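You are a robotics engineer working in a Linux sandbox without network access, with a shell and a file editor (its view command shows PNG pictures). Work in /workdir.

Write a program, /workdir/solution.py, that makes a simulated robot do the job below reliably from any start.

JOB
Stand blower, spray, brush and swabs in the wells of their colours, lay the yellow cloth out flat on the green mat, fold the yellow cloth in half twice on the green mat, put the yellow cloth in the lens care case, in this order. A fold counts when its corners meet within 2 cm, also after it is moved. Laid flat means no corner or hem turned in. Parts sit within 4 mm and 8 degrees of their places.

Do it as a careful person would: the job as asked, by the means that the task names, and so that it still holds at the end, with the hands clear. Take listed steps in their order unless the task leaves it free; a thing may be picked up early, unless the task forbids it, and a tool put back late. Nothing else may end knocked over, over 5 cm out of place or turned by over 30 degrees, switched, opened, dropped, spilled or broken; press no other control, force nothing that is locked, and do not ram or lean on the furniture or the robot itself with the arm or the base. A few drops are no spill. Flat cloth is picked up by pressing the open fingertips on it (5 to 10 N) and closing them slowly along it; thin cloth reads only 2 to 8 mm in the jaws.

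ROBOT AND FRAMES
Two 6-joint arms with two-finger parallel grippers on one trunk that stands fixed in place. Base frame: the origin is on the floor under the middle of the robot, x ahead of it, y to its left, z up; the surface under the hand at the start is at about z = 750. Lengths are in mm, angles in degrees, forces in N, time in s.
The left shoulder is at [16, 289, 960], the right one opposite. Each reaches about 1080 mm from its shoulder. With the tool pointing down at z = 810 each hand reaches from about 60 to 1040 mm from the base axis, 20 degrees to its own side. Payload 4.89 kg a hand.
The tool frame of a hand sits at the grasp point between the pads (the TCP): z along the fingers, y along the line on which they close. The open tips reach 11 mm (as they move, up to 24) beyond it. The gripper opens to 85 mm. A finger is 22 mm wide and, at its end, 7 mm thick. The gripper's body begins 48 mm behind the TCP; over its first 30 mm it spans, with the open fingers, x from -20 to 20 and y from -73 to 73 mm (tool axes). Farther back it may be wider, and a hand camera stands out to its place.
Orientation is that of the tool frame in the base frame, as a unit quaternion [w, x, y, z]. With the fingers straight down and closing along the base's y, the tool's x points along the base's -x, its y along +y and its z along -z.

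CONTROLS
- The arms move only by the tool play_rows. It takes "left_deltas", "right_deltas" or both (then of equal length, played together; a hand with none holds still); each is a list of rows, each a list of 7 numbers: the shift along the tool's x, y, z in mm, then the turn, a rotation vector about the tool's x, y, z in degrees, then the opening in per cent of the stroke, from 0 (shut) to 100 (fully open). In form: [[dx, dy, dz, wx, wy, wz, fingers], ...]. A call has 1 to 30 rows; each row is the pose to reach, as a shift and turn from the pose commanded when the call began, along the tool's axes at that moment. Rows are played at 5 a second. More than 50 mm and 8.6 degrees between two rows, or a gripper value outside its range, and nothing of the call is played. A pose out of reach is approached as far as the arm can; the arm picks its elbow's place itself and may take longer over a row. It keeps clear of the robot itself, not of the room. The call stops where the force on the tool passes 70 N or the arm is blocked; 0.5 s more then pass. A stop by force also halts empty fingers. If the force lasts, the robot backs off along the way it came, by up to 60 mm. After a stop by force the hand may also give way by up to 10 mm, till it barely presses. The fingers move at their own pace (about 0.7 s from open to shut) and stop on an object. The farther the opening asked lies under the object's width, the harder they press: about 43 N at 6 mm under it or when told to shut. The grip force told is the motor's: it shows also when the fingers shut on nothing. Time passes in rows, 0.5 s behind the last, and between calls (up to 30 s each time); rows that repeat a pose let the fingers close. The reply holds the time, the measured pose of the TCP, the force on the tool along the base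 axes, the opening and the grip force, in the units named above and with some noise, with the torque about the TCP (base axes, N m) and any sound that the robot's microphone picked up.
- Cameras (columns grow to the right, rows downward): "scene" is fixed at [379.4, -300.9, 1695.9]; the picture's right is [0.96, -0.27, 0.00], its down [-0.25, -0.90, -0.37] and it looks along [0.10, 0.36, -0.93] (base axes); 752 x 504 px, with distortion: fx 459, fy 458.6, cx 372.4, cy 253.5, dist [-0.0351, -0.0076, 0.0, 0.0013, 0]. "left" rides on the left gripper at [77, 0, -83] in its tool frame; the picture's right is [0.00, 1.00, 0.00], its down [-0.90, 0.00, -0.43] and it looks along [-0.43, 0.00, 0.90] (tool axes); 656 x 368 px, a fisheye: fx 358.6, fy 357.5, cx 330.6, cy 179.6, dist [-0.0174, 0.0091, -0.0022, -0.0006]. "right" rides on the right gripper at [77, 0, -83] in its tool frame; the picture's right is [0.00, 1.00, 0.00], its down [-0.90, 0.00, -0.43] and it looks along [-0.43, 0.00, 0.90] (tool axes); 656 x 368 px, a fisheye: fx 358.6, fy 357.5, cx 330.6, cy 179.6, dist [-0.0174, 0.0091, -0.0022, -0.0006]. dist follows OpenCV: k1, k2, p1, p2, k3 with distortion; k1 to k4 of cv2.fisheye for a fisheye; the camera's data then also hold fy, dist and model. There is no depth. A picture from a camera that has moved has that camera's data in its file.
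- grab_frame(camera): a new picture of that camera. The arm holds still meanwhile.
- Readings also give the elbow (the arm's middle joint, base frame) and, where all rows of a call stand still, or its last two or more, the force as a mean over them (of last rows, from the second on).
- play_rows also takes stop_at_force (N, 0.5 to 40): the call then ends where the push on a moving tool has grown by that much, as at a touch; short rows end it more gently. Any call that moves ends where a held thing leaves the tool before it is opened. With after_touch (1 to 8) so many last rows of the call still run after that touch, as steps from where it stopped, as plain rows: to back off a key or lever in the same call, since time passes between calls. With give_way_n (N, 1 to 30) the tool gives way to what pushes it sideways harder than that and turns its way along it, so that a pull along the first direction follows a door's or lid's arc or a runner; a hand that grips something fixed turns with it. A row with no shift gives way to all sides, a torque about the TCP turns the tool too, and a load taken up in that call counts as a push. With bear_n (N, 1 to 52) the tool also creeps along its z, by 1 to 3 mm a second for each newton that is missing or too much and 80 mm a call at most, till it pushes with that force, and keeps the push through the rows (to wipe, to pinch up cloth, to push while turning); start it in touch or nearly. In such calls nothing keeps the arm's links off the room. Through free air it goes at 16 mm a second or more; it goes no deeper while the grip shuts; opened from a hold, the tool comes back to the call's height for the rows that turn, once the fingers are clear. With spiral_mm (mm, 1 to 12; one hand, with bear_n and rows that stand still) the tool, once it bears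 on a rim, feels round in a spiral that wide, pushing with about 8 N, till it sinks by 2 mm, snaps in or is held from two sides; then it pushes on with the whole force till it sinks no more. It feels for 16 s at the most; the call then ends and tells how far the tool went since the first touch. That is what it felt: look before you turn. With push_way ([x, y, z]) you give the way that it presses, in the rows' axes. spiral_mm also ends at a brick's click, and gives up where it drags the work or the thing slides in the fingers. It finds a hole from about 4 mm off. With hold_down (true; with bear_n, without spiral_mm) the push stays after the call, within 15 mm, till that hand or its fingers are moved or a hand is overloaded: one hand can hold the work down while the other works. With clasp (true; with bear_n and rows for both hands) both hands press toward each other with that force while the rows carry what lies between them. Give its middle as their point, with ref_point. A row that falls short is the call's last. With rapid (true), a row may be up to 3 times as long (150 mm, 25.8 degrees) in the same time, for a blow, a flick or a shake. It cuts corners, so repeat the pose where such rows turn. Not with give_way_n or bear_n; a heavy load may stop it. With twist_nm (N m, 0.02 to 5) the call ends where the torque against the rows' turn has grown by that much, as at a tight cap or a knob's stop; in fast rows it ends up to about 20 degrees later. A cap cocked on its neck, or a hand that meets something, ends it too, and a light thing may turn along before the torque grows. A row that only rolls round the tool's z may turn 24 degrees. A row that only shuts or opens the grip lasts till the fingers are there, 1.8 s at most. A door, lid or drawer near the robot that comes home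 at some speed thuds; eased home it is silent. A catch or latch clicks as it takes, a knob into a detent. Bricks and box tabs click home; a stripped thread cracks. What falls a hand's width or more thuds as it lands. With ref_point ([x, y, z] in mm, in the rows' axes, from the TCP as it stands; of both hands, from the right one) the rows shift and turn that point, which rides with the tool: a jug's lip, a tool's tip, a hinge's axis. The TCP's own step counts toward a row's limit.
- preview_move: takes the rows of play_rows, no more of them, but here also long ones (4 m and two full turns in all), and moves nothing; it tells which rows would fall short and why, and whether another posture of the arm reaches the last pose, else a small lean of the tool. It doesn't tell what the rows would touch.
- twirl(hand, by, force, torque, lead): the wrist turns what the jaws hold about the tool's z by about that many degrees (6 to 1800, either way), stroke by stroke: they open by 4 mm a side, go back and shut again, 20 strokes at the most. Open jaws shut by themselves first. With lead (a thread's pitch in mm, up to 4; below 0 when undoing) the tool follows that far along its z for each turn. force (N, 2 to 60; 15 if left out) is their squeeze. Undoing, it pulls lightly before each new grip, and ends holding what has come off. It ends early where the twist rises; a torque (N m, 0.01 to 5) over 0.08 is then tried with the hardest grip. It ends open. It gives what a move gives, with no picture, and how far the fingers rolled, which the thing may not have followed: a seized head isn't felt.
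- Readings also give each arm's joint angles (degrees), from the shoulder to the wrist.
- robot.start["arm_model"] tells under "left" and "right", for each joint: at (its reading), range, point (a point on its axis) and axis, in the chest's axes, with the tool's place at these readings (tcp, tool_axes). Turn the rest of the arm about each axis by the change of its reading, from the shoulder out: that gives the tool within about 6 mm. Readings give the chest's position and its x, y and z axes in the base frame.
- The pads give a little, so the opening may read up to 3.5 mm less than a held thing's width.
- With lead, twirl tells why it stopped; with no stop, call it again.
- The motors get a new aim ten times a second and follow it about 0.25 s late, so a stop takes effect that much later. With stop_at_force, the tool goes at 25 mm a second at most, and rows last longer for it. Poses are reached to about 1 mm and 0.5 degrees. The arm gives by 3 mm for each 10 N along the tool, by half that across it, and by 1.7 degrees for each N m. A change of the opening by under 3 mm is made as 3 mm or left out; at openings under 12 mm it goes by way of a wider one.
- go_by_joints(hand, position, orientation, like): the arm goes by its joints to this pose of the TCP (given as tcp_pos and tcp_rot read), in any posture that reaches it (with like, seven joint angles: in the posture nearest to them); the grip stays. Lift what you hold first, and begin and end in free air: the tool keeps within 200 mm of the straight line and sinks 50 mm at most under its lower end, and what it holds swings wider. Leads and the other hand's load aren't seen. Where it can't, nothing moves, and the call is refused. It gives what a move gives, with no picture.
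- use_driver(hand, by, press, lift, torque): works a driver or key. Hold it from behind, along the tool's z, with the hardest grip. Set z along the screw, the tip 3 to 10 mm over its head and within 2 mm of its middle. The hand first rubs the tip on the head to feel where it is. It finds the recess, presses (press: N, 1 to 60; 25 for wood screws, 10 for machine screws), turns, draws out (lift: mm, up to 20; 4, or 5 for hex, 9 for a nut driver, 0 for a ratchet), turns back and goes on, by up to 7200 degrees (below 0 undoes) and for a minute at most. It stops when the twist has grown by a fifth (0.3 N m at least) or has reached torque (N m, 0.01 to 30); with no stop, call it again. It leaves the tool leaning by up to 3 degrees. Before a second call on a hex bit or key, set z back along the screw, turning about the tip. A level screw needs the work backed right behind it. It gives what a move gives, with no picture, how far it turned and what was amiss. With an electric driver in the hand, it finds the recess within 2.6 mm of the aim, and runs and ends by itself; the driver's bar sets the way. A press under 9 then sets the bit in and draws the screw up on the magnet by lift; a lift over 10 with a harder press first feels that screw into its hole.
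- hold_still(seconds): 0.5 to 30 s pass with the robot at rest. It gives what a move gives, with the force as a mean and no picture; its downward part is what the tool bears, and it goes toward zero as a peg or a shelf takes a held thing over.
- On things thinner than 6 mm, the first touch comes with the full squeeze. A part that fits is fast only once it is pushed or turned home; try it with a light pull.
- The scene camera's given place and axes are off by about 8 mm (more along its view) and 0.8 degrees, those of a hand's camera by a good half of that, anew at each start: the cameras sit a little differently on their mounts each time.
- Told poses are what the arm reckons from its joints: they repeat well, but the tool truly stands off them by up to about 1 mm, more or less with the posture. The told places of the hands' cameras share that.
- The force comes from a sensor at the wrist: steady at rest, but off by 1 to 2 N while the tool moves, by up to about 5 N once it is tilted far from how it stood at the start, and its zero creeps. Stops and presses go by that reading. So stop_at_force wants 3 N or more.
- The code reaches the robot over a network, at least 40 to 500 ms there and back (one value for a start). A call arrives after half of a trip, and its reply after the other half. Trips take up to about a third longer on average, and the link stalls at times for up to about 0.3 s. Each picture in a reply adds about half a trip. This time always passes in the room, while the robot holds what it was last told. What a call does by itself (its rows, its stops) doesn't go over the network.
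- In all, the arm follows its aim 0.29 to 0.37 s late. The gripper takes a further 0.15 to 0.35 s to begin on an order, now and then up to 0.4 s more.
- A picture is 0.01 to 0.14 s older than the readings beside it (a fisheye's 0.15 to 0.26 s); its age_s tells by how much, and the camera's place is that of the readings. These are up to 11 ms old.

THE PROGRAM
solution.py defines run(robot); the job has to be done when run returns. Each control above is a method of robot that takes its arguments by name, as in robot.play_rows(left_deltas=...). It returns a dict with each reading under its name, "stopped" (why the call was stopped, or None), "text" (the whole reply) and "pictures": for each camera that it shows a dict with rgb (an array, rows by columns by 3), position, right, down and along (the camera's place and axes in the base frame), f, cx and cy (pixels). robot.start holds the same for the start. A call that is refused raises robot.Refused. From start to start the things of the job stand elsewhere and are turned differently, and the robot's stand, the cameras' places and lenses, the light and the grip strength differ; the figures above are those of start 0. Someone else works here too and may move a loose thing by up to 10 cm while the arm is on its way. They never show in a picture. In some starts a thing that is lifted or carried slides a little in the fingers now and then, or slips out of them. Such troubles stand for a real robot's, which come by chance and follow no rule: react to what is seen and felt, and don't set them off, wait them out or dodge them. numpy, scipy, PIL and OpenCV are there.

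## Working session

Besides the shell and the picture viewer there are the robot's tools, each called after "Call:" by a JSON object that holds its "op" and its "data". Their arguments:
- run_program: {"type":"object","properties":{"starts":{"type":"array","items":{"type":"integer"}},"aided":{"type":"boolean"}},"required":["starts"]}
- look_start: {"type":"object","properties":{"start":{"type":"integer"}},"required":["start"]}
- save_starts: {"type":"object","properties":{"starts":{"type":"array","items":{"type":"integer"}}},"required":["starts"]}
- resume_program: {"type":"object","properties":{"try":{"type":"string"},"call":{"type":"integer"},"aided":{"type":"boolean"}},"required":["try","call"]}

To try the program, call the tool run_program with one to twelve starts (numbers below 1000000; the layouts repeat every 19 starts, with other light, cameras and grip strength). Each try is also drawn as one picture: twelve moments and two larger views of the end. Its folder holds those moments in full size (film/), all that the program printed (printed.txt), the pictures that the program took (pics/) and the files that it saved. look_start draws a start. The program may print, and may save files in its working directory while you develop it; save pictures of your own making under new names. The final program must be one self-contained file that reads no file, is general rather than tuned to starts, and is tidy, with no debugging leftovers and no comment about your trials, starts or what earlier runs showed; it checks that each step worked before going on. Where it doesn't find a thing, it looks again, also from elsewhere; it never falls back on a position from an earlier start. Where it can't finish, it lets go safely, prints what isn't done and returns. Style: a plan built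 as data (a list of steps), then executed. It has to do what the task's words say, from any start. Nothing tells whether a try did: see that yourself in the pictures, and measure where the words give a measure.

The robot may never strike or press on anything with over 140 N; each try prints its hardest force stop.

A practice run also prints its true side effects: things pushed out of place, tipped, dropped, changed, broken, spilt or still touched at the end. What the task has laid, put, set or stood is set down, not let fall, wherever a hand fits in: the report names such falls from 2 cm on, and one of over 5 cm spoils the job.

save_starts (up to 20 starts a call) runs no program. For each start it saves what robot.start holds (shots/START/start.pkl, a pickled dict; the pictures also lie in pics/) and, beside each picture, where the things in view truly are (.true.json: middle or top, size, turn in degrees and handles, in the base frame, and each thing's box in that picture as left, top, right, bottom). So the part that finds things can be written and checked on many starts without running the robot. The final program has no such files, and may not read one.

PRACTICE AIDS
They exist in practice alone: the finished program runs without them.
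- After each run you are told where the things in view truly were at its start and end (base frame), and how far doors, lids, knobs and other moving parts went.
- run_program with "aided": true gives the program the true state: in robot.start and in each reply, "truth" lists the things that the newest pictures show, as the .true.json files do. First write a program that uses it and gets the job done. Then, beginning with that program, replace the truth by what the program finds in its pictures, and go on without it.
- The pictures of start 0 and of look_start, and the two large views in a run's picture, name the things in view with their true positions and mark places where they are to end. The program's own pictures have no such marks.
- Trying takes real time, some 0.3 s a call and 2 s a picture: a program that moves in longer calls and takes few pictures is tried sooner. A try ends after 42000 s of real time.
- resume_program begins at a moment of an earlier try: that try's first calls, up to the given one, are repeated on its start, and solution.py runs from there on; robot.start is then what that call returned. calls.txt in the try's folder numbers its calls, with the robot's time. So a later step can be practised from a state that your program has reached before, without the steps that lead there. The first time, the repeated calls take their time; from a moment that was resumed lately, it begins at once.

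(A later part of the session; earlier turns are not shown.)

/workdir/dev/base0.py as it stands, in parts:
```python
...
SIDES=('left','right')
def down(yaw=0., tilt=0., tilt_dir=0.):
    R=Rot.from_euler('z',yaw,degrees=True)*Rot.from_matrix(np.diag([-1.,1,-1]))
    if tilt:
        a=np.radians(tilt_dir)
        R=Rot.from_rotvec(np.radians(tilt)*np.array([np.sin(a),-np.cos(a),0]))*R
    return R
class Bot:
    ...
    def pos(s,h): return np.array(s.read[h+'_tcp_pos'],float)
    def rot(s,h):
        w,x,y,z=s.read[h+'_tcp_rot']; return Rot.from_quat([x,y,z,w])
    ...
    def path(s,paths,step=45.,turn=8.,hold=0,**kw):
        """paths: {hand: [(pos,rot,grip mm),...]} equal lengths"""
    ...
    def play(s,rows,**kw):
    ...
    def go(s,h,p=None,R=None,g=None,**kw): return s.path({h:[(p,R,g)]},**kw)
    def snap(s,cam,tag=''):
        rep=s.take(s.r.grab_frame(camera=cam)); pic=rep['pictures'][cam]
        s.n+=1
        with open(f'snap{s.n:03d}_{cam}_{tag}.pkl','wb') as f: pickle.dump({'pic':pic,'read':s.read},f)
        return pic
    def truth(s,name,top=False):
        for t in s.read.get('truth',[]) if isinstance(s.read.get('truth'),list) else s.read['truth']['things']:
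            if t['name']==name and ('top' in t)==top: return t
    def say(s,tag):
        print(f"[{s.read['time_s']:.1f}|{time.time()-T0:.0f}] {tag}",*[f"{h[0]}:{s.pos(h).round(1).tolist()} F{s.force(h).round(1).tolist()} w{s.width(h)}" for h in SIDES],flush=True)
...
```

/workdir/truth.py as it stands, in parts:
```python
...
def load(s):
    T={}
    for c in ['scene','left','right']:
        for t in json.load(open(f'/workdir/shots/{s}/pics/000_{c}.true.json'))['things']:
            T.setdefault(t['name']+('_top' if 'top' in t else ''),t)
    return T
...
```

```bash
cd /workdir/dev; cat > mont.py <<'E'
import sys,glob,cv2,numpy as np,pickle,os
def rd(f):
    if f.endswith('.pkl'): return pickle.load(open(f,'rb'))['pic']['rgb'][:,:,::-1].copy()
    return cv2.imread(f)
def mont(files,out='/tmp/m.jpg',cols=3,w=656):
    ims=[]
    for f in files:
        im=rd(f) if isinstance(f,str) else f
        im=cv2.resize(im,(w,int(im.shape[0]*w/im.shape[1])),interpolation=cv2.INTER_AREA if w<im.shape[1] else cv2.INTER_CUBIC)
        if isinstance(f,str): cv2.putText(im,os.path.basename(f)[:-4],(4,16),0,.55,(255,255,255),2)
        ims.append(im)
    rows=[]
    for i in range(0,len(ims),cols):
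        r=ims[i:i+cols];h=max(a.shape[0] for a in r);R=np.zeros((h,w*cols,3),np.uint8)
        for j,a in enumerate(r):R[:a.shape[0],j*w:(j+1)*w]=a
        rows.append(R)
    cv2.imwrite(out,np.vstack(rows),[1,90])
if __name__=='__main__':
    mont(sys.argv[3:],cols=int(sys.argv[1]),w=int(sys.argv[2]))
E
python3 mont.py 2 900 ../runs/002_start0/snap*.pkl
```

```text
(no output)
```

View /tmp/m.jpg

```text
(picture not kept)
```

```bash
cd /workdir/dev; cat > cl0.py <<'E'
def cloth(b,tag=''):
    t=b.truth('yellow cloth')
    if t is None: print(tag,'no cloth'); return None
    oc=np.array(t['own_corners'])
    print('   cloth',tag,oc.astype(int).tolist(),'open',t['lies_open'],'top',t['top_z'],'sides',np.linalg.norm(oc-np.roll(oc,-1,0),axis=1).round().tolist(),{k:v for k,v in t.items() if k not in('name','centre','corners','top_z','own_corners','lies_open','box')},flush=True)
    return oc
def pinch(b,T,w=40,f=7,n=10,z0=790):
    """T: {hand:(xy,rot)}"""
    b.path({h:[((*T[h][0],z0+40),T[h][1],w),((*T[h][0],z0),T[h][1],w)] for h in T})
    for h in T:
        b.path({h:[((*T[h][0],755),T[h][1],w)]},step=5,stop_at_force=4); b.say('touch')
    rows={h:[(b.pos(h),b.rot(h),w*(1-k/n)/0.85) for k in [0,0]+list(range(1,n+1))+[n,n]] for h in T}
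    rep=b.play(rows,bear_n=f); b.say('pinched'); print([l for l in rep['text'].split('\n') if not l.startswith(('left_','right_','chest'))])
E
cat > e2.py <<'E'
def run(robot):
    b=Bot(robot)
    oc=cloth(b)
    c=oc[3][:2]; m=np.array(b.truth('yellow cloth')['centre'][:2]); d=(m-c)/np.linalg.norm(m-c)
    b.path({'right':[((*c,900),down(0),None)],'left':[((560,300,900),down(0),None)]})
    b.snap('right','pre')
    ang=np.degrees(np.arctan2(d[1],d[0])); yaw=(ang-180+180)%360-180
    print(ang,yaw)
    p=c+d*25
    pinch(b,{'right':(p,down(yaw))},w=36)
    b.snap('right','pinched'); cloth(b)
    b.go('right',(*p,830),step=15); b.say('lift'); b.snap('right','lift'); cloth(b)
    b.go('right',(*p,1120),step=30); b.say('lift'); cloth(b)
    b.path({'right':[((600,0,1120),None,None)],'left':[((560,260,1000),down(-90,60,-90),None)]},step=30)
    b.say('over'); cloth(b)
    b.snap('left','hang'); b.snap('right','hang'); b.snap('scene','hang'); cloth(b)
    b.go('left',(560,330,950),down(0))
    b.path({'right':[((700,60,1060),None,None),((660,60,1000),None,None),((520,60,860),None,None),((440,60,790),None,None)]},step=20)
    b.say('laid'); b.snap('scene','laid'); cloth(b)
    b.go('right',g=50,hold=3); b.go('right',(440,60,900)); b.go('right',(540,60,960),down(0),85)
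    b.snap('right','laid'); cloth(b)
E
cat base0.py cl0.py e2.py > ../solution.py
```

```text
(no output)
```

Call:
{"op": "run_program", "data": {"starts": [10], "aided": true}}

```text
start 10: the program ran to its end; ended at 41 s after 20 calls; force stops 0; side effects: none; picture: runs/003_start10/film.png
truly, at the start (base frame, mm): lens care case middle [677.0, 358.0, 764.0], turned -167.0 degrees; orange air blower middle [550.0, -219.0, 799.0], turned -122.0 degrees; blue spray bottle middle [656.0, -496.0, 791.0], turned -118.0 degrees; green lens brush middle [639.0, -184.0, 794.0], turned -177.0 degrees; purple swab tube middle [548.0, -328.0, 787.0], turned 178.0 degrees; yellow cloth middle [724.0, -309.0, 765.0], its own corners [[720.0, -208.0, 751.0], [664.0, -280.0, 751.0], [680.0, -420.0, 780.0], [819.0, -265.0, 754.0]], 38% lying open; green mat top [644.0, 10.0, 752.0], turned -90.0 degrees; lens care case top [668.0, 395.0, 755.0], turned -167.0 degrees; console power button middle [924.0, 57.0, 788.0], slid to -0.0 (shut 0.0, open 2.0); white power plug middle [541.0, -703.0, 755.0], turned 0.0 degrees
truly, at the end (base frame, mm): lens care case middle [677.0, 358.0, 764.0], turned -167.0 degrees; orange air blower middle [550.0, -219.0, 799.0], turned -122.0 degrees; blue spray bottle middle [656.0, -496.0, 791.0], turned -118.0 degrees; green lens brush middle [639.0, -184.0, 794.0], turned -177.0 degrees; purple swab tube middle [548.0, -328.0, 787.0], turned 178.0 degrees; yellow cloth middle [525.0, 36.0, 743.0], its own corners [[551.0, 97.0, 766.0], [636.0, 65.0, 754.0], [613.0, 42.0, 754.0], [437.0, 63.0, 656.0]], 39% lying open; green mat top [644.0, 10.0, 752.0], turned -90.0 degrees; lens care case top [668.0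, 395.0, 755.0], turned -167.0 degrees; remote control middle [870.0, 450.0, 759.0], turned -6.0 degrees; console power button middle [924.0, 57.0, 788.0], slid to -0.0 (shut 0.0, open 2.0)
truly, parts that move: console power button slides from 0 (shut) to 2 (open) mm: -0 at the start, -0 to -0 on the way, -0 at the end; focus ring turns from 0 (shut) to 120 (open) degrees: 20 at the start, 20 to 20 on the way, 20 at the end
   cloth  [[720, -208, 751], [664, -280, 751], [680, -420, 780], [819, -265, 754]] open 0.38 top 804.0 sides [91.0, 144.0, 210.0, 114.0] {}
-155.14841414028783 24.851585859712145
stopped: stopped in row 6 (right hand): the force on the tool changed by as much as was asked; the commanded pose now lies on the row's line, as far along as the tool got
[7.2|21] touch l:[559.3, 299.8, 899.9] F[-0.4, 0.0, 0.0] w85.3 r:[796.9, -275.5, 773.5] F[-0.1, -0.2, 1.3] w35.9
[15.9|94] pinched l:[559.1, 299.9, 900.0] F[-0.5, -0.1, 0.2] w85.3 r:[797.3, -275.3, 774.6] F[1.0, 0.8, 8.0] w2.1
['time_s: 15.9', "right joints allow a turn about the tool's z of: [200.0, -150.0]"]
   cloth  [[720, -206, 751], [664, -280, 751], [690, -420, 781], [817, -261, 751]] open 0.35 top 801.0 sides [93.0, 146.0, 206.0, 112.0] {}
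[18.5|114] lift l:[559.3, 299.8, 899.9] F[-0.4, 0.3, -0.1] w85.3 r:[796.4, -276.0, 825.3] F[-0.3, -0.1, 0.1] w2.1
   cloth  [[721, -209, 751], [664, -280, 751], [692, -415, 783], [808, -262, 790]] open 0.34 top 816.0 sides [91.0, 142.0, 192.0, 109.0] {}
[21.5|133] lift l:[559.4, 299.8, 899.8] F[-0.3, -0.3, 0.0] w85.3 r:[796.3, -275.2, 1119.2] F[-0.2, 0.3, -0.3] w2.1
   cloth  [[789, -270, 929], [720, -276, 831], [759, -269, 884], [810, -266, 1095]] open 0.18 top 1106.0 sides [120.0, 66.0, 217.0, 167.0] {}
[25.1|156] over l:[559.7, 260.1, 999.9] F[0.8, 0.3, -2.4] w85.3 r:[599.2, -0.8, 1120.5] F[0.1, 0.0, -0.4] w2.1
   cloth  [[588, 5, 930], [517, 3, 833], [565, 9, 885], [614, 8, 1096]] open 0.19 top 1107.0 sides [120.0, 71.0, 217.0, 168.0] {}
   cloth  [[589, 0, 929], [529, -22, 831], [563, 0, 885], [613, 8, 1096]] open 0.18 top 1107.0 sides [117.0, 67.0, 217.0, 169.0] {}
[35.4|231] laid l:[560.3, 329.8, 950.9] F[-0.4, -0.2, 0.0] w85.3 r:[439.2, 60.6, 789.8] F[0.5, -0.6, 0.7] w2.1
   cloth  [[563, 98, 766], [636, 65, 754], [620, 40, 755], [452, 74, 760]] open 0.44 top 781.0 sides [81.0, 30.0, 171.0, 114.0] {}
   cloth  [[551, 97, 766], [636, 65, 754], [613, 42, 754], [437, 63, 656]] open 0.39 top 781.0 sides [92.0, 33.0, 203.0, 162.0] {}
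```

```bash
cd /workdir/dev; python3 mont.py 3 656 ../runs/003_start10/snap*.pkl
```

```text
(no output)
```

View /tmp/m.jpg

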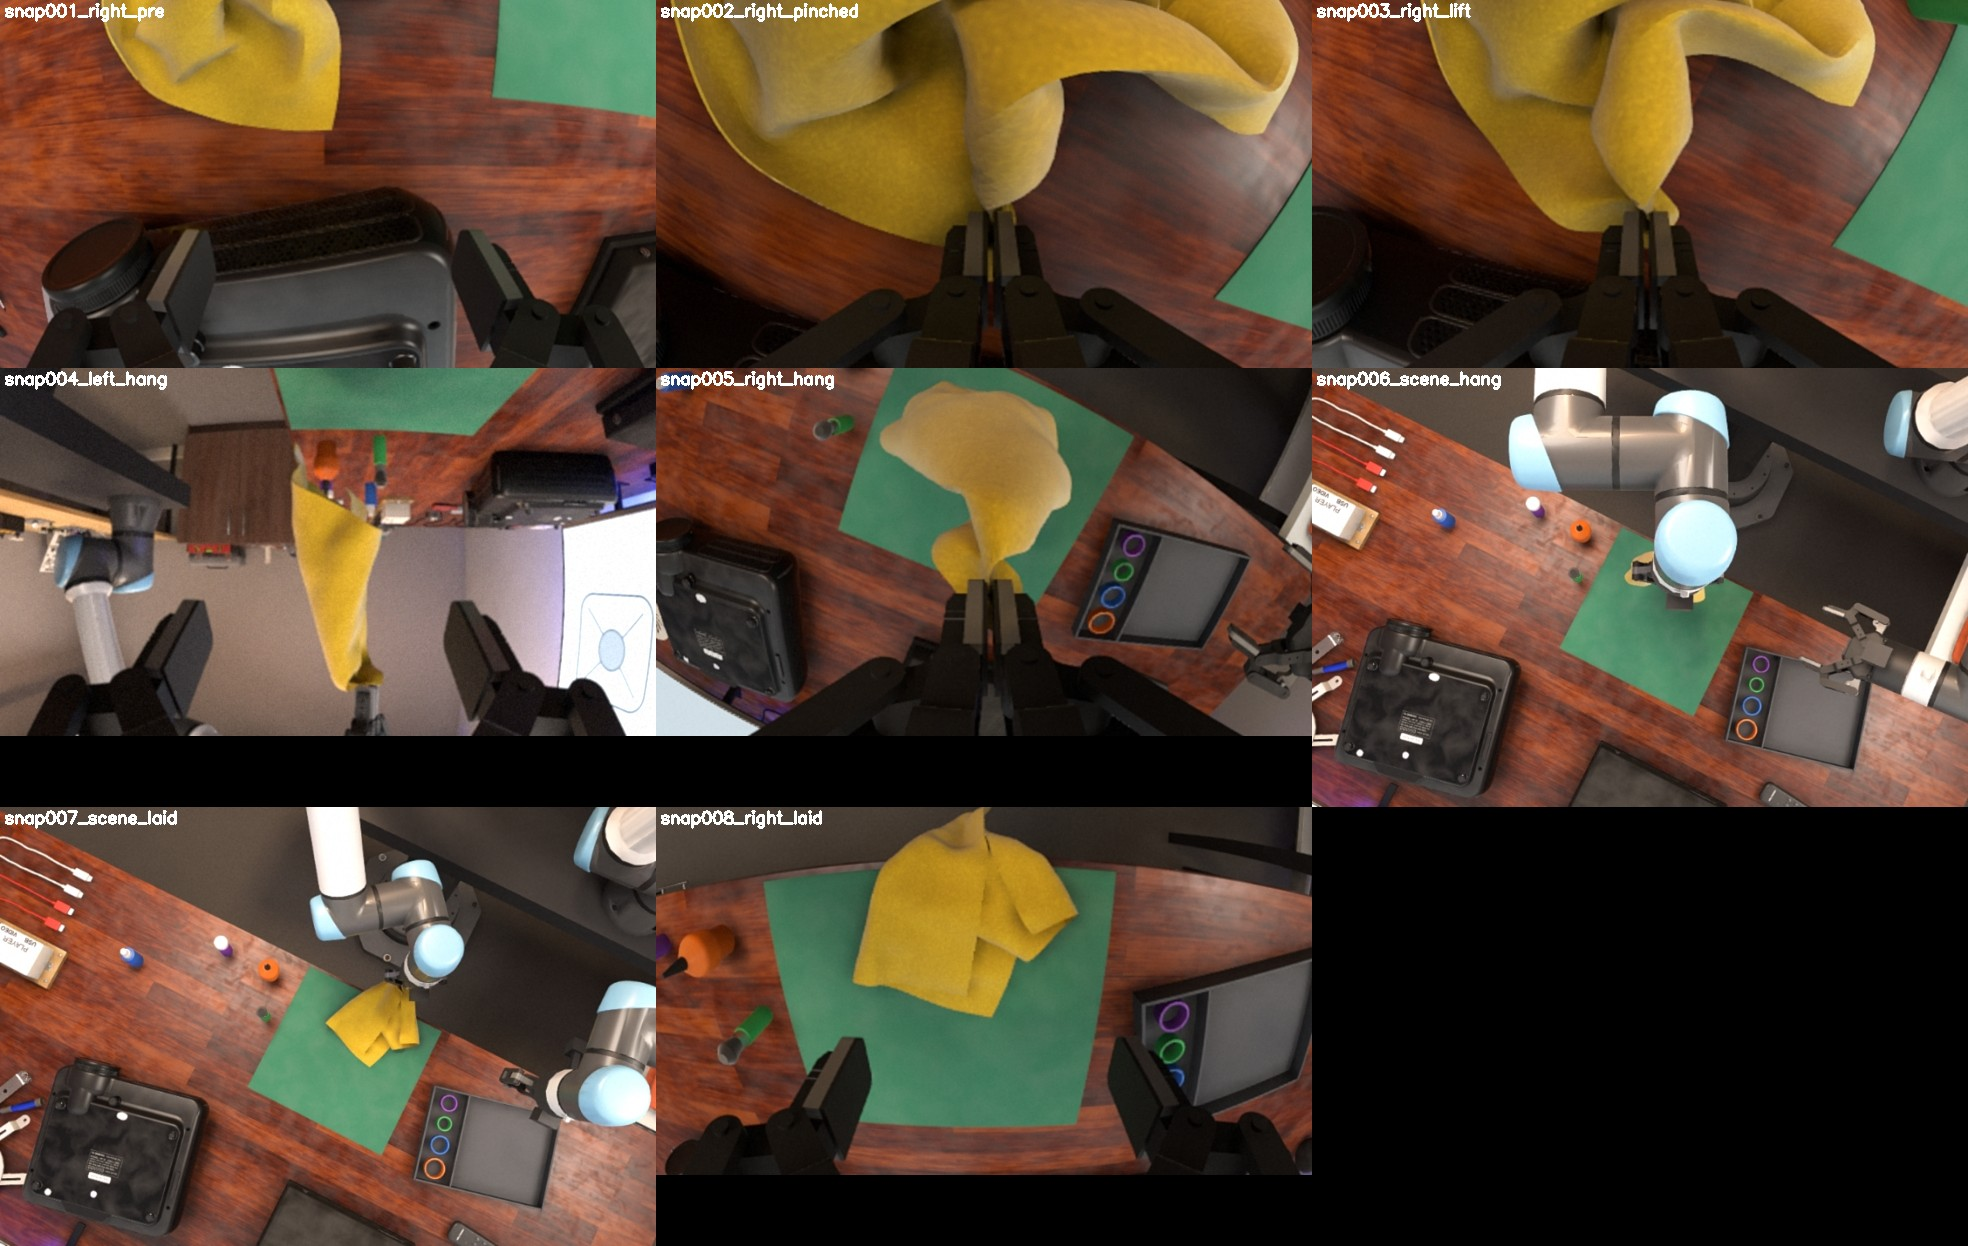

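```bash
cd /workdir/dev; which gcc cc g++ clang tcc; python3 -c "import numba" ; cat > vis0.py <<'E'
def project(pic,P):
    P=np.asarray(P,float); d=P-pic['position']
    x,y,z=d@pic['right'],d@pic['down'],d@pic['along']; k=pic['dist']
    if pic['model']=='fisheye':
        r=np.maximum(np.hypot(x,y),1e-9); t=np.arctan2(r,z); t2=t*t
        s=t*(1+t2*(k[0]+t2*(k[1]+t2*(k[2]+t2*k[3]))))/r
        u,v=x*s,y*s
    else:
        a,c=x/z,y/z; r2=a*a+c*c; s=1+r2*(k[0]+r2*(k[1]+r2*k[4]))
        u=a*s+2*k[2]*a*c+k[3]*(r2+2*a*a); v=c*s+k[2]*(r2+2*c*c)+2*k[3]*a*c
    return np.stack([pic['f']*u+pic['cx'],pic['fy']*v+pic['cy']],-1)
def rays(pic,uv):
    uv=np.asarray(uv,float).reshape(-1,1,2); K=np.array([[pic['f'],0,pic['cx']],[0,pic['fy'],pic['cy']],[0,0,1.]])
    n=(cv2.fisheye.undistortPoints(uv,K,np.array(pic['dist'],float)) if pic['model']=='fisheye' else cv2.undistortPoints(uv,K,np.array(pic['dist'],float))).reshape(-1,2)
    d=n[:,:1]*pic['right']+n[:,1:]*pic['down']+pic['along']
    return d/np.linalg.norm(d,axis=1,keepdims=True)
def onplane(pic,uv,z):
    d=rays(pic,uv); return pic['position']+d*((z-pic['position'][2])/d[:,2])[:,None]
def topview(pic,c,half,z,res=1.):
    n=int(2*half/res); a=(np.arange(n)-n/2)*res
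    X,Y=np.meshgrid(c[0]-a,c[1]-a,indexing='ij')
    uv=project(pic,np.stack([X,Y,np.full_like(X,z)],-1)).astype(np.float32)
    return cv2.remap(pic['rgb'],uv[...,0],uv[...,1],cv2.INTER_LINEAR),X,Y
def yellow(rgb):
    h,s,v=np.moveaxis(cv2.cvtColor(rgb,cv2.COLOR_RGB2HSV).astype(int),-1,0)
    return (h>=17)&(h<=36)&(s>70)&(v>50)
def bisector(pic,c):
    im,X,Y=topview(pic,c,40,753.); m=yellow(im)&(np.hypot(X-c[0],Y-c[1])<30)
    d=np.array([X[m].mean(),Y[m].mean()])-c[:2]; return d/np.linalg.norm(d)
def rot2(v,a):
    a=np.radians(a); return np.array([v[0]*np.cos(a)-v[1]*np.sin(a),v[0]*np.sin(a)+v[1]*np.cos(a)])
def ang(v): return np.degrees(np.arctan2(v[1],v[0]))
def wrap(a,c=0,per=360): return (a-c+per/2)%per-per/2+c
E
cat > cl0.py <<'E'
def cloth(b,tag=''):
    t=b.truth('yellow cloth')
    if t is None: print(tag,'no cloth'); return None
    oc=np.array(t['own_corners'])
    print('   cloth',tag,oc.astype(int).tolist(),'open',t['lies_open'],'top',t['top_z'],'sides',np.linalg.norm(oc-np.roll(oc,-1,0),axis=1).round().tolist(),{k:v for k,v in t.items() if k not in('name','centre','corners','top_z','own_corners','lies_open','box')} or '',flush=True)
    return oc
def pinch(b,T,w=40,f=7,n=4,z0=782):
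    """T: {hand:(xy,rot)}"""
    b.path({h:[((*T[h][0],z0+50),T[h][1],w),((*T[h][0],z0),T[h][1],w)] for h in T})
    rows={h:[(b.pos(h),b.rot(h),w/0.85)]*3 for h in T}
    rep=b.play(rows,bear_n=f); b.say('touch')
    rows={h:[(b.pos(h),b.rot(h),w*(1-k/n)/0.85) for k in list(range(1,n+1))] for h in T}
    rep=b.play(rows,bear_n=f); b.say('pinched')
E
cat > e3.py <<'E'
def run(robot):
    b=Bot(robot)
    oc=cloth(b); M=np.array(b.truth('green mat',True)['top'][:2])
    c=oc[0][:2]
    b.path({'right':[((*(c+[10,-30]),930),down(0),None)],'left':[((M[0],M[1]+250,930),down(0),None)]})
    pic=b.snap('right','pre'); d=bisector(pic,c); print('bis',ang(d))
    p=c+d*25; yaw=wrap(ang(d),45,180)
    pinch(b,{'right':(p,down(yaw))},w=36)
    b.path({'right':[((*p,790),None,None),((M[0]+60,M[1]+40,790),None,None),((M[0]+60,M[1]+50,778),None,None)]},step=30); b.say('dragged'); cloth(b)
    b.go('right',g=36); b.path({'right':[((M[0]+60,M[1]+50,850),None,None),((M[0]+40,M[1]-40,960),down(0),85)]})
    pic=b.snap('right','dragged'); oc=cloth(b)
    d0,d3=bisector(pic,oc[0][:2]),bisector(pic,oc[3][:2]); print(ang(d0),ang(d3))
    # closing direction across the held hem
    yl=wrap(ang(rot2(d0,-45))+90,-90,180); yr=wrap(ang(rot2(d3,45))+90,90,180); print(yl,yr)
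    pl,pr=oc[0][:2]+d0*26,oc[3][:2]+d3*26
    pinch(b,{'right':(pr,down(yr))},w=36)
    pinch(b,{'left':(pl,down(yl))},w=36)
    b.snap('right','held'); b.snap('left','held'); cloth(b)
    x=M[0]-140; y=M[1]-30
    b.path({'left':[((*pl,830),None,None),((M[0],y+62,1000),down(-90),None),((x,y+62,1000),None,None)],'right':[((*pr,830),None,None),((M[0],y-62,1000),down(90),None),((x,y-62,1000),None,None)]},step=35)
    b.say('up'); cloth(b)
    b.path({'left':[((x,y+95,1000),None,None)],'right':[((x,y-95,1000),None,None)]},step=5,stop_at_force=3); b.say('taut'); cloth(b)
    b.snap('scene','taut'); b.snap('right','taut')
    yl,yr=b.pos('left')[1]-2,b.pos('right')[1]+2
    pts=[(M[0]-175,1000),(M[0]-175,900),(M[0]-100,820),(M[0]+90,785),(M[0]+95,779)]
    b.path({'left':[((x,yl,z),None,None) for x,z in pts],'right':[((x,yr,z),None,None) for x,z in pts]},step=30); b.say('laid'); cloth(b)
    b.path({h:[(None,None,36)] for h in SIDES}); cloth(b)
    b.path({'left':[((M[0]+95,yl,850),None,None),((M[0],M[1]+250,950),down(0),85)],'right':[((M[0]+95,yr,850),None,None),((M[0]+20,y,980),down(0),85)]})
    b.snap('right','flat'); cloth(b); b.say('end')
E
cat base0.py vis0.py cl0.py e3.py > ../solution.py
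```

```text
which: no gcc in (/usr/local/sbin:/usr/local/bin:/usr/sbin:/usr/bin:/sbin:/bin)
which: no cc in (/usr/local/sbin:/usr/local/bin:/usr/sbin:/usr/bin:/sbin:/bin)
which: no g++ in (/usr/local/sbin:/usr/local/bin:/usr/sbin:/usr/bin:/sbin:/bin)
which: no clang in (/usr/local/sbin:/usr/local/bin:/usr/sbin:/usr/bin:/sbin:/bin)
which: no tcc in (/usr/local/sbin:/usr/local/bin:/usr/sbin:/usr/bin:/sbin:/bin)
Traceback (most recent call last):
  File "<string>", line 1, in <module>
    import numba
ModuleNotFoundError: No module named 'numba'
```

Call:
{"op": "run_program", "data": {"starts": [4,15,16], "aided": true}}

```text
start 4: the program ran to its end; ended at 55 s after 25 calls; force stops 0; side effects: none; picture: runs/004_start4/film.png
truly, at the start (base frame, mm): lens care case middle [523.0, 428.0, 764.0], turned 93.0 degrees; orange air blower middle [439.0, -151.0, 799.0], turned -53.0 degrees; blue spray bottle middle [507.0, -338.0, 791.0], turned -77.0 degrees; green lens brush middle [398.0, -89.0, 794.0], turned 117.0 degrees; purple swab tube middle [481.0, -261.0, 787.0], turned 85.0 degrees; yellow cloth middle [589.0, -212.0, 765.0], its own corners [[587.0, -122.0, 751.0], [534.0, -188.0, 751.0], [537.0, -277.0, 759.0], [685.0, -175.0, 753.0]], 35% lying open; green mat top [494.0, 110.0, 752.0], turned -90.0 degrees; lens care case top [560.0, 430.0, 755.0], turned 93.0 degrees; tilt foot middle [776.0, -256.0, 857.0], turned -78.0 degrees; rubber foot middle [781.0, -122.0, 868.0], turned -78.0 degrees; lens cap middle [733.0, -333.0, 822.0], turned -78.0 degrees; focus ring middle [742.0, -331.0, 822.0], turned to 20.0 degrees (shut 0.0, open 120.0); rubber foot middle [830.0, -345.0, 868.0], turned -78.0 degrees; projector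 middle [867.0, -220.0, 810.0], turned -78.0 degrees; console power button middle [774.0, 157.0, 788.0], slid to -0.0 (shut 0.0, open 2.0); dust filter middle [865.0, -75.0, 817.0], turned -78.0 degrees
truly, at the end (base frame, mm): lens care case middle [523.0, 428.0, 764.0], turned 93.0 degrees; orange air blower middle [439.0, -151.0, 799.0], turned -53.0 degrees; blue spray bottle middle [507.0, -338.0, 791.0], turned -77.0 degrees; green lens brush middle [398.0, -89.0, 794.0], turned 117.0 degrees; purple swab tube middle [481.0, -261.0, 787.0], turned 85.0 degrees; yellow cloth middle [509.0, 79.0, 760.0], its own corners [[601.0, 166.0, 764.0], [410.0, 147.0, 753.0], [387.0, -21.0, 753.0], [589.0, 3.0, 753.0]], 54% lying open; green mat top [494.0, 110.0, 752.0], turned -90.0 degrees; lens care case top [560.0, 430.0, 755.0], turned 93.0 degrees; console power button middle [774.0, 157.0, 788.0], slid to -0.0 (shut 0.0, open 2.0); remote control middle [720.0, 550.0, 759.0], turned -6.0 degrees; rubber foot middle [781.0, -122.0, 868.0], turned -78.0 degrees; dust filter middle [865.0, -75.0, 817.0], turned -78.0 degrees; tilt foot middle [776.0, -256.0, 857.0], turned -78.0 degrees
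truly, parts that move: focus ring turns from 0 (shut) to 120 (open) degrees: 20 at the start, 20 to 20 on the way, 20 at the end; console power button slides from 0 (shut) to 2 (open) mm: -0 at the start, -0 to -0 on the way, -0 at the end
[-0.5, -0.3, -0.1] w85.1 r:[565.6, -133.6, 776.3] F[-0.2, 0.0, 2.1] w36.1
[8.2|77] pinched l:[494.0, 359.6, 929.8] F[-0.3, 0.2, 0.1] w85.1 r:[566.0, -133.6, 777.1] F[-0.2, -0.3, 7.5] w5.3
[11.6|117] dragged l:[493.8, 359.8, 929.9] F[-1.0, -0.1, -0.2] w85.1 r:[553.2, 159.3, 778.5] F[-1.0, -2.8, 5.1] w2.0
   cloth  [[600, 150, 753], [499, 42, 759], [491, 9, 755], [676, 65, 751]] open 0.38 top 790.0 sides [148.0, 34.0, 193.0, 114.0] 
   cloth  [[612, 154, 761], [499, 41, 760], [492, 8, 757], [677, 66, 752]] open 0.38 top 792.0 sides [160.0, 34.0, 194.0, 110.0] 
177.25793988817617 -160.39022916070343
-137.74206011182383 154.60977083929657
[23.8|164] touch l:[493.9, 359.8, 929.8] F[-1.3, -0.1, -0.1] w85.1 r:[652.5, 57.1, 776.0] F[-0.4, 0.0, 4.6] w35.2
[26.6|183] pinched l:[493.9, 359.7, 929.8] F[-1.5, 0.0, -0.1] w85.1 r:[653.1, 56.9, 776.0] F[2.1, -1.8, 5.8] w2.4
[32.9|231] touch l:[586.0, 155.0, 776.7] F[-0.2, 0.2, 3.4] w36.1 r:[653.1, 56.9, 776.0] F[2.5, -1.7, 5.6] w2.4
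[37.0|278] pinched l:[585.9, 155.9, 778.3] F[-0.5, 2.7, 7.7] w4.4 r:[653.0, 56.9, 776.1] F[2.7, -1.7, 5.5] w2.4
   cloth  [[592, 161, 765], [499, 44, 762], [504, 16, 759], [674, 71, 753]] open 0.36 top 790.0 sides [149.0, 29.0, 179.0, 122.0] 
[41.5|340] up l:[353.9, 142.4, 997.2] F[-0.5, -0.6, 0.0] w3.3 r:[354.2, 19.0, 999.3] F[-0.4, -0.2, -0.6] w2.4
   cloth  [[353, 152, 984], [327, 120, 812], [345, 4, 777], [371, 7, 959]] open 0.11 top 994.0 sides [177.0, 122.0, 184.0, 148.0] 
stopped: stopped in row 4 (right hand): the force on the tool changed by as much as was asked; the commanded pose now lies on the row's line, as far along as the tool got
[43.0|361] taut l:[354.7, 150.4, 998.0] F[-0.3, -1.4, 0.6] w3.3 r:[354.2, 9.1, 998.7] F[0.0, 1.4, -0.4] w2.4
   cloth  [[354, 160, 985], [335, 125, 807], [364, 7, 774], [371, -4, 958]] open 0.11 top 991.0 sides [182.0, 126.0, 184.0, 167.0] 
[48.1|418] laid l:[588.6, 149.6, 782.0] F[-5.0, -1.1, 5.6] w3.5 r:[588.6, 11.5, 780.2] F[-2.6, 0.1, 3.6] w2.4
   cloth  [[588, 159, 769], [410, 147, 753], [387, -21, 753], [588, 2, 752]] open 0.53 top 790.0 sides [179.0, 170.0, 202.0, 158.0] 
   cloth  [[597, 167, 764], [410, 147, 753], [387, -21, 753], [589, 3, 753]] open 0.54 top 794.0 sides [188.0, 170.0, 203.0, 165.0] 
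   cloth  [[601, 166, 764], [410, 147, 753], [387, -21, 753], [589, 3, 753]] open 0.54 top 793.0 sides [192.0, 170.0, 203.0, 164.0] 
[54.7|459] end l:[492.6, 359.8, 945.6] F[0.4, -0.3, -0.3] w85.1 r:[514.5, 79.8, 976.9] F[-0.3, -0.2, -0.4] w85.1

start 15: the program ran to its end; ended at 77 s after 27 calls; force stops 0; side effects: none; picture: runs/004_start15/film.png
truly, at the start (base frame, mm): lens care case middle [517.0, 356.0, 764.0], turned 20.0 degrees; orange air blower middle [426.0, -242.0, 799.0], turned -129.0 degrees; blue spray bottle middle [417.0, -390.0, 791.0], turned 133.0 degrees; green lens brush middle [384.0, -331.0, 794.0], turned -175.0 degrees; purple swab tube middle [484.0, -167.0, 787.0], turned 22.0 degrees; yellow cloth middle [567.0, -329.0, 764.0], its own corners [[554.0, -232.0, 751.0], [510.0, -308.0, 751.0], [509.0, -442.0, 751.0], [653.0, -320.0, 751.0]], 39% lying open; green mat top [494.0, 10.0, 752.0], turned -90.0 degrees; lens care case top [529.0, 320.0, 755.0], turned 20.0 degrees; tilt foot middle [776.0, -356.0, 857.0], turned -78.0 degrees; lens cap middle [733.0, -433.0, 822.0], turned -78.0 degrees; focus ring middle [742.0, -431.0, 822.0], turned to 20.0 degrees (shut 0.0, open 120.0); rubber foot middle [781.0, -222.0, 868.0], turned -78.0 degrees; console power button middle [774.0, 57.0, 788.0], slid to -0.0 (shut 0.0, open 2.0); projector middle [867.0, -320.0, 810.0], turned -78.0 degrees; dust filter middle [865.0, -175.0, 817.0], turned -78.0 degrees
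truly, at the end (base frame, mm): lens care case middle [517.0, 356.0, 764.0], turned 20.0 degrees; orange air blower middle [426.0, -242.0, 799.0], turned -129.0 degrees; blue spray bottle middle [417.0, -390.0, 791.0], turned 133.0 degrees; green lens brush middle [384.0, -331.0, 794.0], turned -175.0 degrees; purple swab tube middle [484.0, -167.0, 787.0], turned 22.0 degrees; yellow cloth middle [517.0, 66.0, 763.0], its own corners [[553.0, 99.0, 760.0], [434.0, 71.0, 764.0], [377.0, 15.0, 753.0], [494.0, 39.0, 753.0]], 32% lying open; green mat top [494.0, 10.0, 752.0], turned -90.0 degrees; lens care case top [529.0, 320.0, 755.0], turned 20.0 degrees; console power button middle [774.0, 57.0, 788.0], slid to -0.0 (shut 0.0, open 2.0); remote control middle [720.0, 450.0, 759.0], turned -6.0 degrees; rubber foot middle [781.0, -222.0, 868.0], turned -78.0 degrees; dust filter middle [865.0, -175.0, 817.0], turned -78.0 degrees
truly, parts that move: focus ring turns from 0 (shut) to 120 (open) degrees: 20 at the start, 20 to 20 on the way, 20 at the end; console power button slides from 0 (shut) to 2 (open) mm: -0 at the start, -0 to -0 on the way, -0 at the end
737041247507
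[6.3|32] touch l:[494.1, 260.1, 929.7] F[-0.3, -0.4, 0.4] w85.2 r:[536.0, -248.3, 777.6] F[-0.1, -0.4, 1.4] w35.5
[14.4|118] pinched l:[494.0, 260.2, 929.8] F[-0.3, -0.1, 0.0] w85.2 r:[535.9, -247.9, 776.3] F[-1.0, -0.5, 7.9] w1.9
[17.6|142] dragged l:[494.0, 260.2, 929.7] F[-0.3, 0.1, -0.1] w85.2 r:[554.3, 59.3, 778.3] F[0.1, -4.1, 6.6] w1.6
   cloth  [[533, 13, 766], [507, -25, 760], [496, -191, 751], [667, -96, 752]] open 0.47 top 787.0 sides [46.0, 167.0, 196.0, 173.0] 
   cloth  [[531, 13, 767], [505, -25, 760], [496, -191, 751], [667, -96, 752]] open 0.47 top 787.0 sides [47.0, 166.0, 196.0, 175.0] 
-16.227137987112485 -165.21718766037208
-151.22713798711249 149.78281233962792
[29.4|191] touch l:[494.0, 260.2, 929.7] F[-0.3, -0.1, -0.1] w85.2 r:[641.3, -102.3, 776.5] F[-1.3, 0.0, 5.2] w36.4
[36.7|233] pinched l:[494.0, 260.1, 929.8] F[-0.3, -0.2, 0.0] w85.2 r:[642.2, -102.5, 776.9] F[0.5, -1.5, 6.7] w0.0
[43.2|275] touch l:[555.7, 5.6, 779.2] F[0.2, -0.4, 2.8] w36.4 r:[642.2, -102.5, 776.9] F[0.3, -1.5, 6.7] w0.0
[46.5|305] pinched l:[556.0, 5.5, 779.5] F[-1.4, 0.8, 7.9] w2.9 r:[642.1, -102.5, 776.9] F[0.5, -1.3, 6.3] w0.0
   cloth  [[538, 8, 755], [505, -21, 762], [501, -186, 751], [662, -59, 751]] open 0.44 top 788.0 sides [44.0, 165.0, 205.0, 141.0] 
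stopped: stopped in row 3 (right hand): the held thing left the tool; the commanded pose is now the measured one
[48.4|330] up l:[552.0, 8.5, 837.5] F[-0.2, 0.2, -0.3] w2.9 r:[631.0, -101.3, 837.6] F[0.1, -0.3, 0.2] w0.0
   cloth  [[540, 8, 777], [500, -13, 758], [504, -184, 751], [671, -60, 751]] open 0.45 top 831.0 sides [49.0, 171.0, 208.0, 150.0] 
[64.0|470] taut l:[354.2, 75.2, 1000.3] F[0.0, 0.5, -0.5] w2.9 r:[354.1, -114.4, 999.8] F[0.1, -0.3, 0.0] w0.0
   cloth  [[340, 84, 933], [294, 76, 848], [318, -14, 785], [421, 49, 838]] open 0.17 top 993.0 sides [97.0, 112.0, 132.0, 130.0] 
[69.1|516] laid l:[587.3, 73.6, 780.9] F[-8.8, 0.5, 11.9] w2.9 r:[588.7, -112.6, 778.6] F[-0.1, 0.1, 0.7] w0.0
   cloth  [[550, 90, 757], [436, 76, 768], [376, 15, 753], [494, 39, 753]] open 0.3 top 786.0 sides [115.0, 87.0, 120.0, 76.0] 
   cloth  [[552, 98, 760], [434, 71, 765], [377, 15, 753], [494, 39, 753]] open 0.32 top 789.0 sides [121.0, 81.0, 119.0, 83.0] 
   cloth  [[553, 99, 760], [434, 71, 764], [377, 15, 753], [494, 39, 753]] open 0.32 top 790.0 sides [122.0, 81.0, 119.0, 84.0] 
[77.1|559] end l:[493.7, 260.1, 944.7] F[-0.4, -1.0, -0.3] w85.2 r:[514.6, -20.1, 979.9] F[-0.1, -0.3, 0.1] w82.8

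start 16: the program ran to its end; ended at 56 s after 25 calls; force stops 0; side effects: none; picture: runs/004_start16/film.png
truly, at the start (base frame, mm): lens care case middle [718.0, 335.0, 764.0], turned -176.0 degrees; orange air blower middle [590.0, -203.0, 799.0], turned -51.0 degrees; blue spray bottle middle [669.0, -206.0, 791.0], turned -21.0 degrees; green lens brush middle [670.0, -489.0, 794.0], turned 11.0 degrees; purple swab tube middle [626.0, -326.0, 787.0], turned 119.0 degrees; yellow cloth middle [785.0, -330.0, 765.0], its own corners [[777.0, -229.0, 751.0], [725.0, -305.0, 751.0], [754.0, -456.0, 770.0], [852.0, -302.0, 751.0]], 38% lying open; green mat top [694.0, 10.0, 752.0], turned -90.0 degrees; lens care case top [715.0, 373.0, 755.0], turned -176.0 degrees; rubber foot middle [981.0, -222.0, 868.0], turned -78.0 degrees; lens cap middle [933.0, -433.0, 822.0], turned -78.0 degrees; tilt foot middle [976.0, -356.0, 857.0], turned -78.0 degrees; focus ring middle [942.0, -431.0, 822.0], turned to 20.0 degrees (shut 0.0, open 120.0)
truly, at the end (base frame, mm): lens care case middle [718.0, 335.0, 764.0], turned -176.0 degrees; orange air blower middle [590.0, -203.0, 799.0], turned -51.0 degrees; blue spray bottle middle [669.0, -206.0, 791.0], turned -21.0 degrees; green lens brush middle [670.0, -489.0, 794.0], turned 11.0 degrees; purple swab tube middle [626.0, -326.0, 787.0], turned 119.0 degrees; yellow cloth middle [726.0, -36.0, 757.0], its own corners [[801.0, 99.0, 753.0], [601.0, 53.0, 753.0], [647.0, -187.0, 751.0], [738.0, -84.0, 753.0]], 73% lying open; green mat top [694.0, 10.0, 752.0], turned -90.0 degrees; lens care case top [715.0, 373.0, 755.0], turned -176.0 degrees; console power button middle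 [974.0, 57.0, 788.0], slid to -0.0 (shut 0.0, open 2.0); remote control middle [920.0, 450.0, 759.0], turned -6.0 degrees; rubber foot middle [981.0, -222.0, 868.0], turned -78.0 degrees; dust filter middle [1065.0, -175.0, 817.0], turned -78.0 degrees; tilt foot middle [976.0, -356.0, 857.0], turned -78.0 degrees
truly, parts that move: focus ring turns from 0 (shut) to 120 (open) degrees: 20 at the start, 20 to 20 on the way, 20 at the end; console power button slides from 0 (shut) to 2 (open) mm: -0 at the start, -0 to -0 on the way, -0 at the end
 0.1] w85.2 r:[760.8, -247.9, 775.7] F[-0.7, -0.8, 4.3] w36.5
[13.0|122] pinched l:[693.6, 260.4, 930.0] F[0.1, 0.0, 0.0] w85.2 r:[760.9, -247.8, 776.8] F[0.7, 0.5, 8.1] w2.4
[16.2|155] dragged l:[693.4, 260.3, 930.2] F[0.4, 0.1, 0.0] w85.2 r:[754.1, 59.5, 778.6] F[-0.4, -6.1, 10.1] w2.4
   cloth  [[770, 78, 753], [689, -80, 753], [730, -207, 751], [856, -85, 753]] open 0.54 top 798.0 sides [178.0, 133.0, 175.0, 184.0] 
   cloth  [[769, 77, 753], [689, -80, 753], [730, -207, 751], [856, -85, 753]] open 0.55 top 799.0 sides [176.0, 133.0, 175.0, 184.0] 
-113.19739485881722 129.58037855657724
-68.1973948588172 84.58037855657722
[26.1|203] touch l:[693.6, 260.1, 930.1] F[0.1, 0.1, -0.2] w85.2 r:[839.3, -64.1, 775.9] F[-0.7, -0.1, 3.9] w36.5
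[33.3|261] pinched l:[693.6, 260.0, 930.1] F[0.1, 0.0, -0.2] w85.2 r:[840.5, -63.9, 777.7] F[1.0, -1.1, 6.8] w2.4
[37.7|303] touch l:[759.3, 53.3, 777.5] F[-0.1, 0.2, 5.2] w36.5 r:[840.5, -63.9, 777.6] F[0.7, -1.2, 8.2] w2.4
[40.3|334] pinched l:[760.1, 53.0, 779.0] F[1.0, 1.2, 6.5] w3.1 r:[840.5, -63.9, 777.6] F[0.7, -1.2, 8.2] w2.4
   cloth  [[769, 75, 758], [688, -75, 753], [731, -204, 751], [852, -84, 751]] open 0.51 top 798.0 sides [171.0, 136.0, 170.0, 179.0] 
[44.1|381] up l:[554.1, 43.4, 996.3] F[0.4, 0.0, -0.2] w2.9 r:[554.9, -82.7, 997.8] F[0.3, 0.8, -0.9] w2.4
   cloth  [[574, 79, 972], [534, 2, 809], [543, -168, 832], [557, -77, 929]] open 0.21 top 994.0 sides [185.0, 172.0, 134.0, 163.0] 
stopped: stopped in row 6 (left hand): the force on the tool changed by as much as was asked; the commanded pose now lies on the row's line, as far along as the tool got
[46.0|399] taut l:[553.5, 60.5, 998.8] F[-0.2, -1.7, -0.3] w2.9 r:[554.1, -100.5, 999.6] F[-0.4, 1.4, 0.2] w2.4
   cloth  [[573, 96, 975], [554, -4, 800], [556, -150, 825], [557, -83, 928]] open 0.16 top 993.0 sides [202.0, 148.0, 123.0, 186.0] 
[50.8|451] laid l:[789.7, 59.0, 780.2] F[-1.3, -1.9, 1.6] w2.9 r:[788.7, -98.2, 779.2] F[-0.4, 1.6, 2.0] w2.4
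   cloth  [[803, 93, 753], [601, 53, 753], [647, -187, 751], [739, -84, 755]] open 0.71 top 775.0 sides [206.0, 244.0, 138.0, 188.0] 
   cloth  [[800, 98, 753], [601, 53, 753], [647, -187, 751], [738, -84, 753]] open 0.71 top 778.0 sides [204.0, 244.0, 137.0, 192.0] 
   cloth  [[801, 99, 753], [601, 53, 753], [647, -187, 751], [738, -84, 753]] open 0.73 top 778.0 sides [205.0, 244.0, 137.0, 194.0] 
[56.0|475] end l:[693.1, 260.3, 949.7] F[0.0, -0.3, -0.3] w85.2 r:[713.0, -20.0, 979.9] F[0.1, -0.3, -0.2] w85.2
```

```bash
cd /workdir/dev; python3 mont.py 4 490 ../runs/004_start{4,15,16}/snap00{1,2,3,4,6,7}*.pkl;  head -3 ../runs/004_start*/printed.txt
```

```text
==> ../runs/004_start15/printed.txt <==
   cloth  [[554, -232, 751], [510, -308, 751], [509, -442, 751], [653, -320, 751]] open 0.39 top 799.0 sides [88.0, 134.0, 189.0, 132.0] 
bis -139.84737041247507
[6.3|32] touch l:[494.1, 260.1, 929.7] F[-0.3, -0.4, 0.4] w85.2 r:[536.0, -248.3, 777.6] F[-0.1, -0.4, 1.4] w35.5

==> ../runs/004_start16/printed.txt <==
   cloth  [[777, -229, 751], [725, -305, 751], [754, -456, 770], [852, -302, 751]] open 0.38 top 800.0 sides [92.0, 155.0, 184.0, 105.0] 
bis -133.57008009634805
[5.8|31] touch l:[693.7, 260.4, 930.0] F[0.2, 0.3, 0.1] w85.2 r:[760.8, -247.9, 775.7] F[-0.7, -0.8, 4.3] w36.5

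==> ../runs/004_start4/printed.txt <==
   cloth  [[587, -122, 751], [534, -188, 751], [537, -277, 759], [685, -175, 753]] open 0.35 top 802.0 sides [85.0, 89.0, 180.0, 111.0] 
bis -151.04015048359727
[5.6|32] touch l:[494.1, 359.6, 929.7] F[-0.5, -0.3, -0.1] w85.1 r:[565.6, -133.6, 776.3] F[-0.2, 0.0, 2.1] w36.1
```

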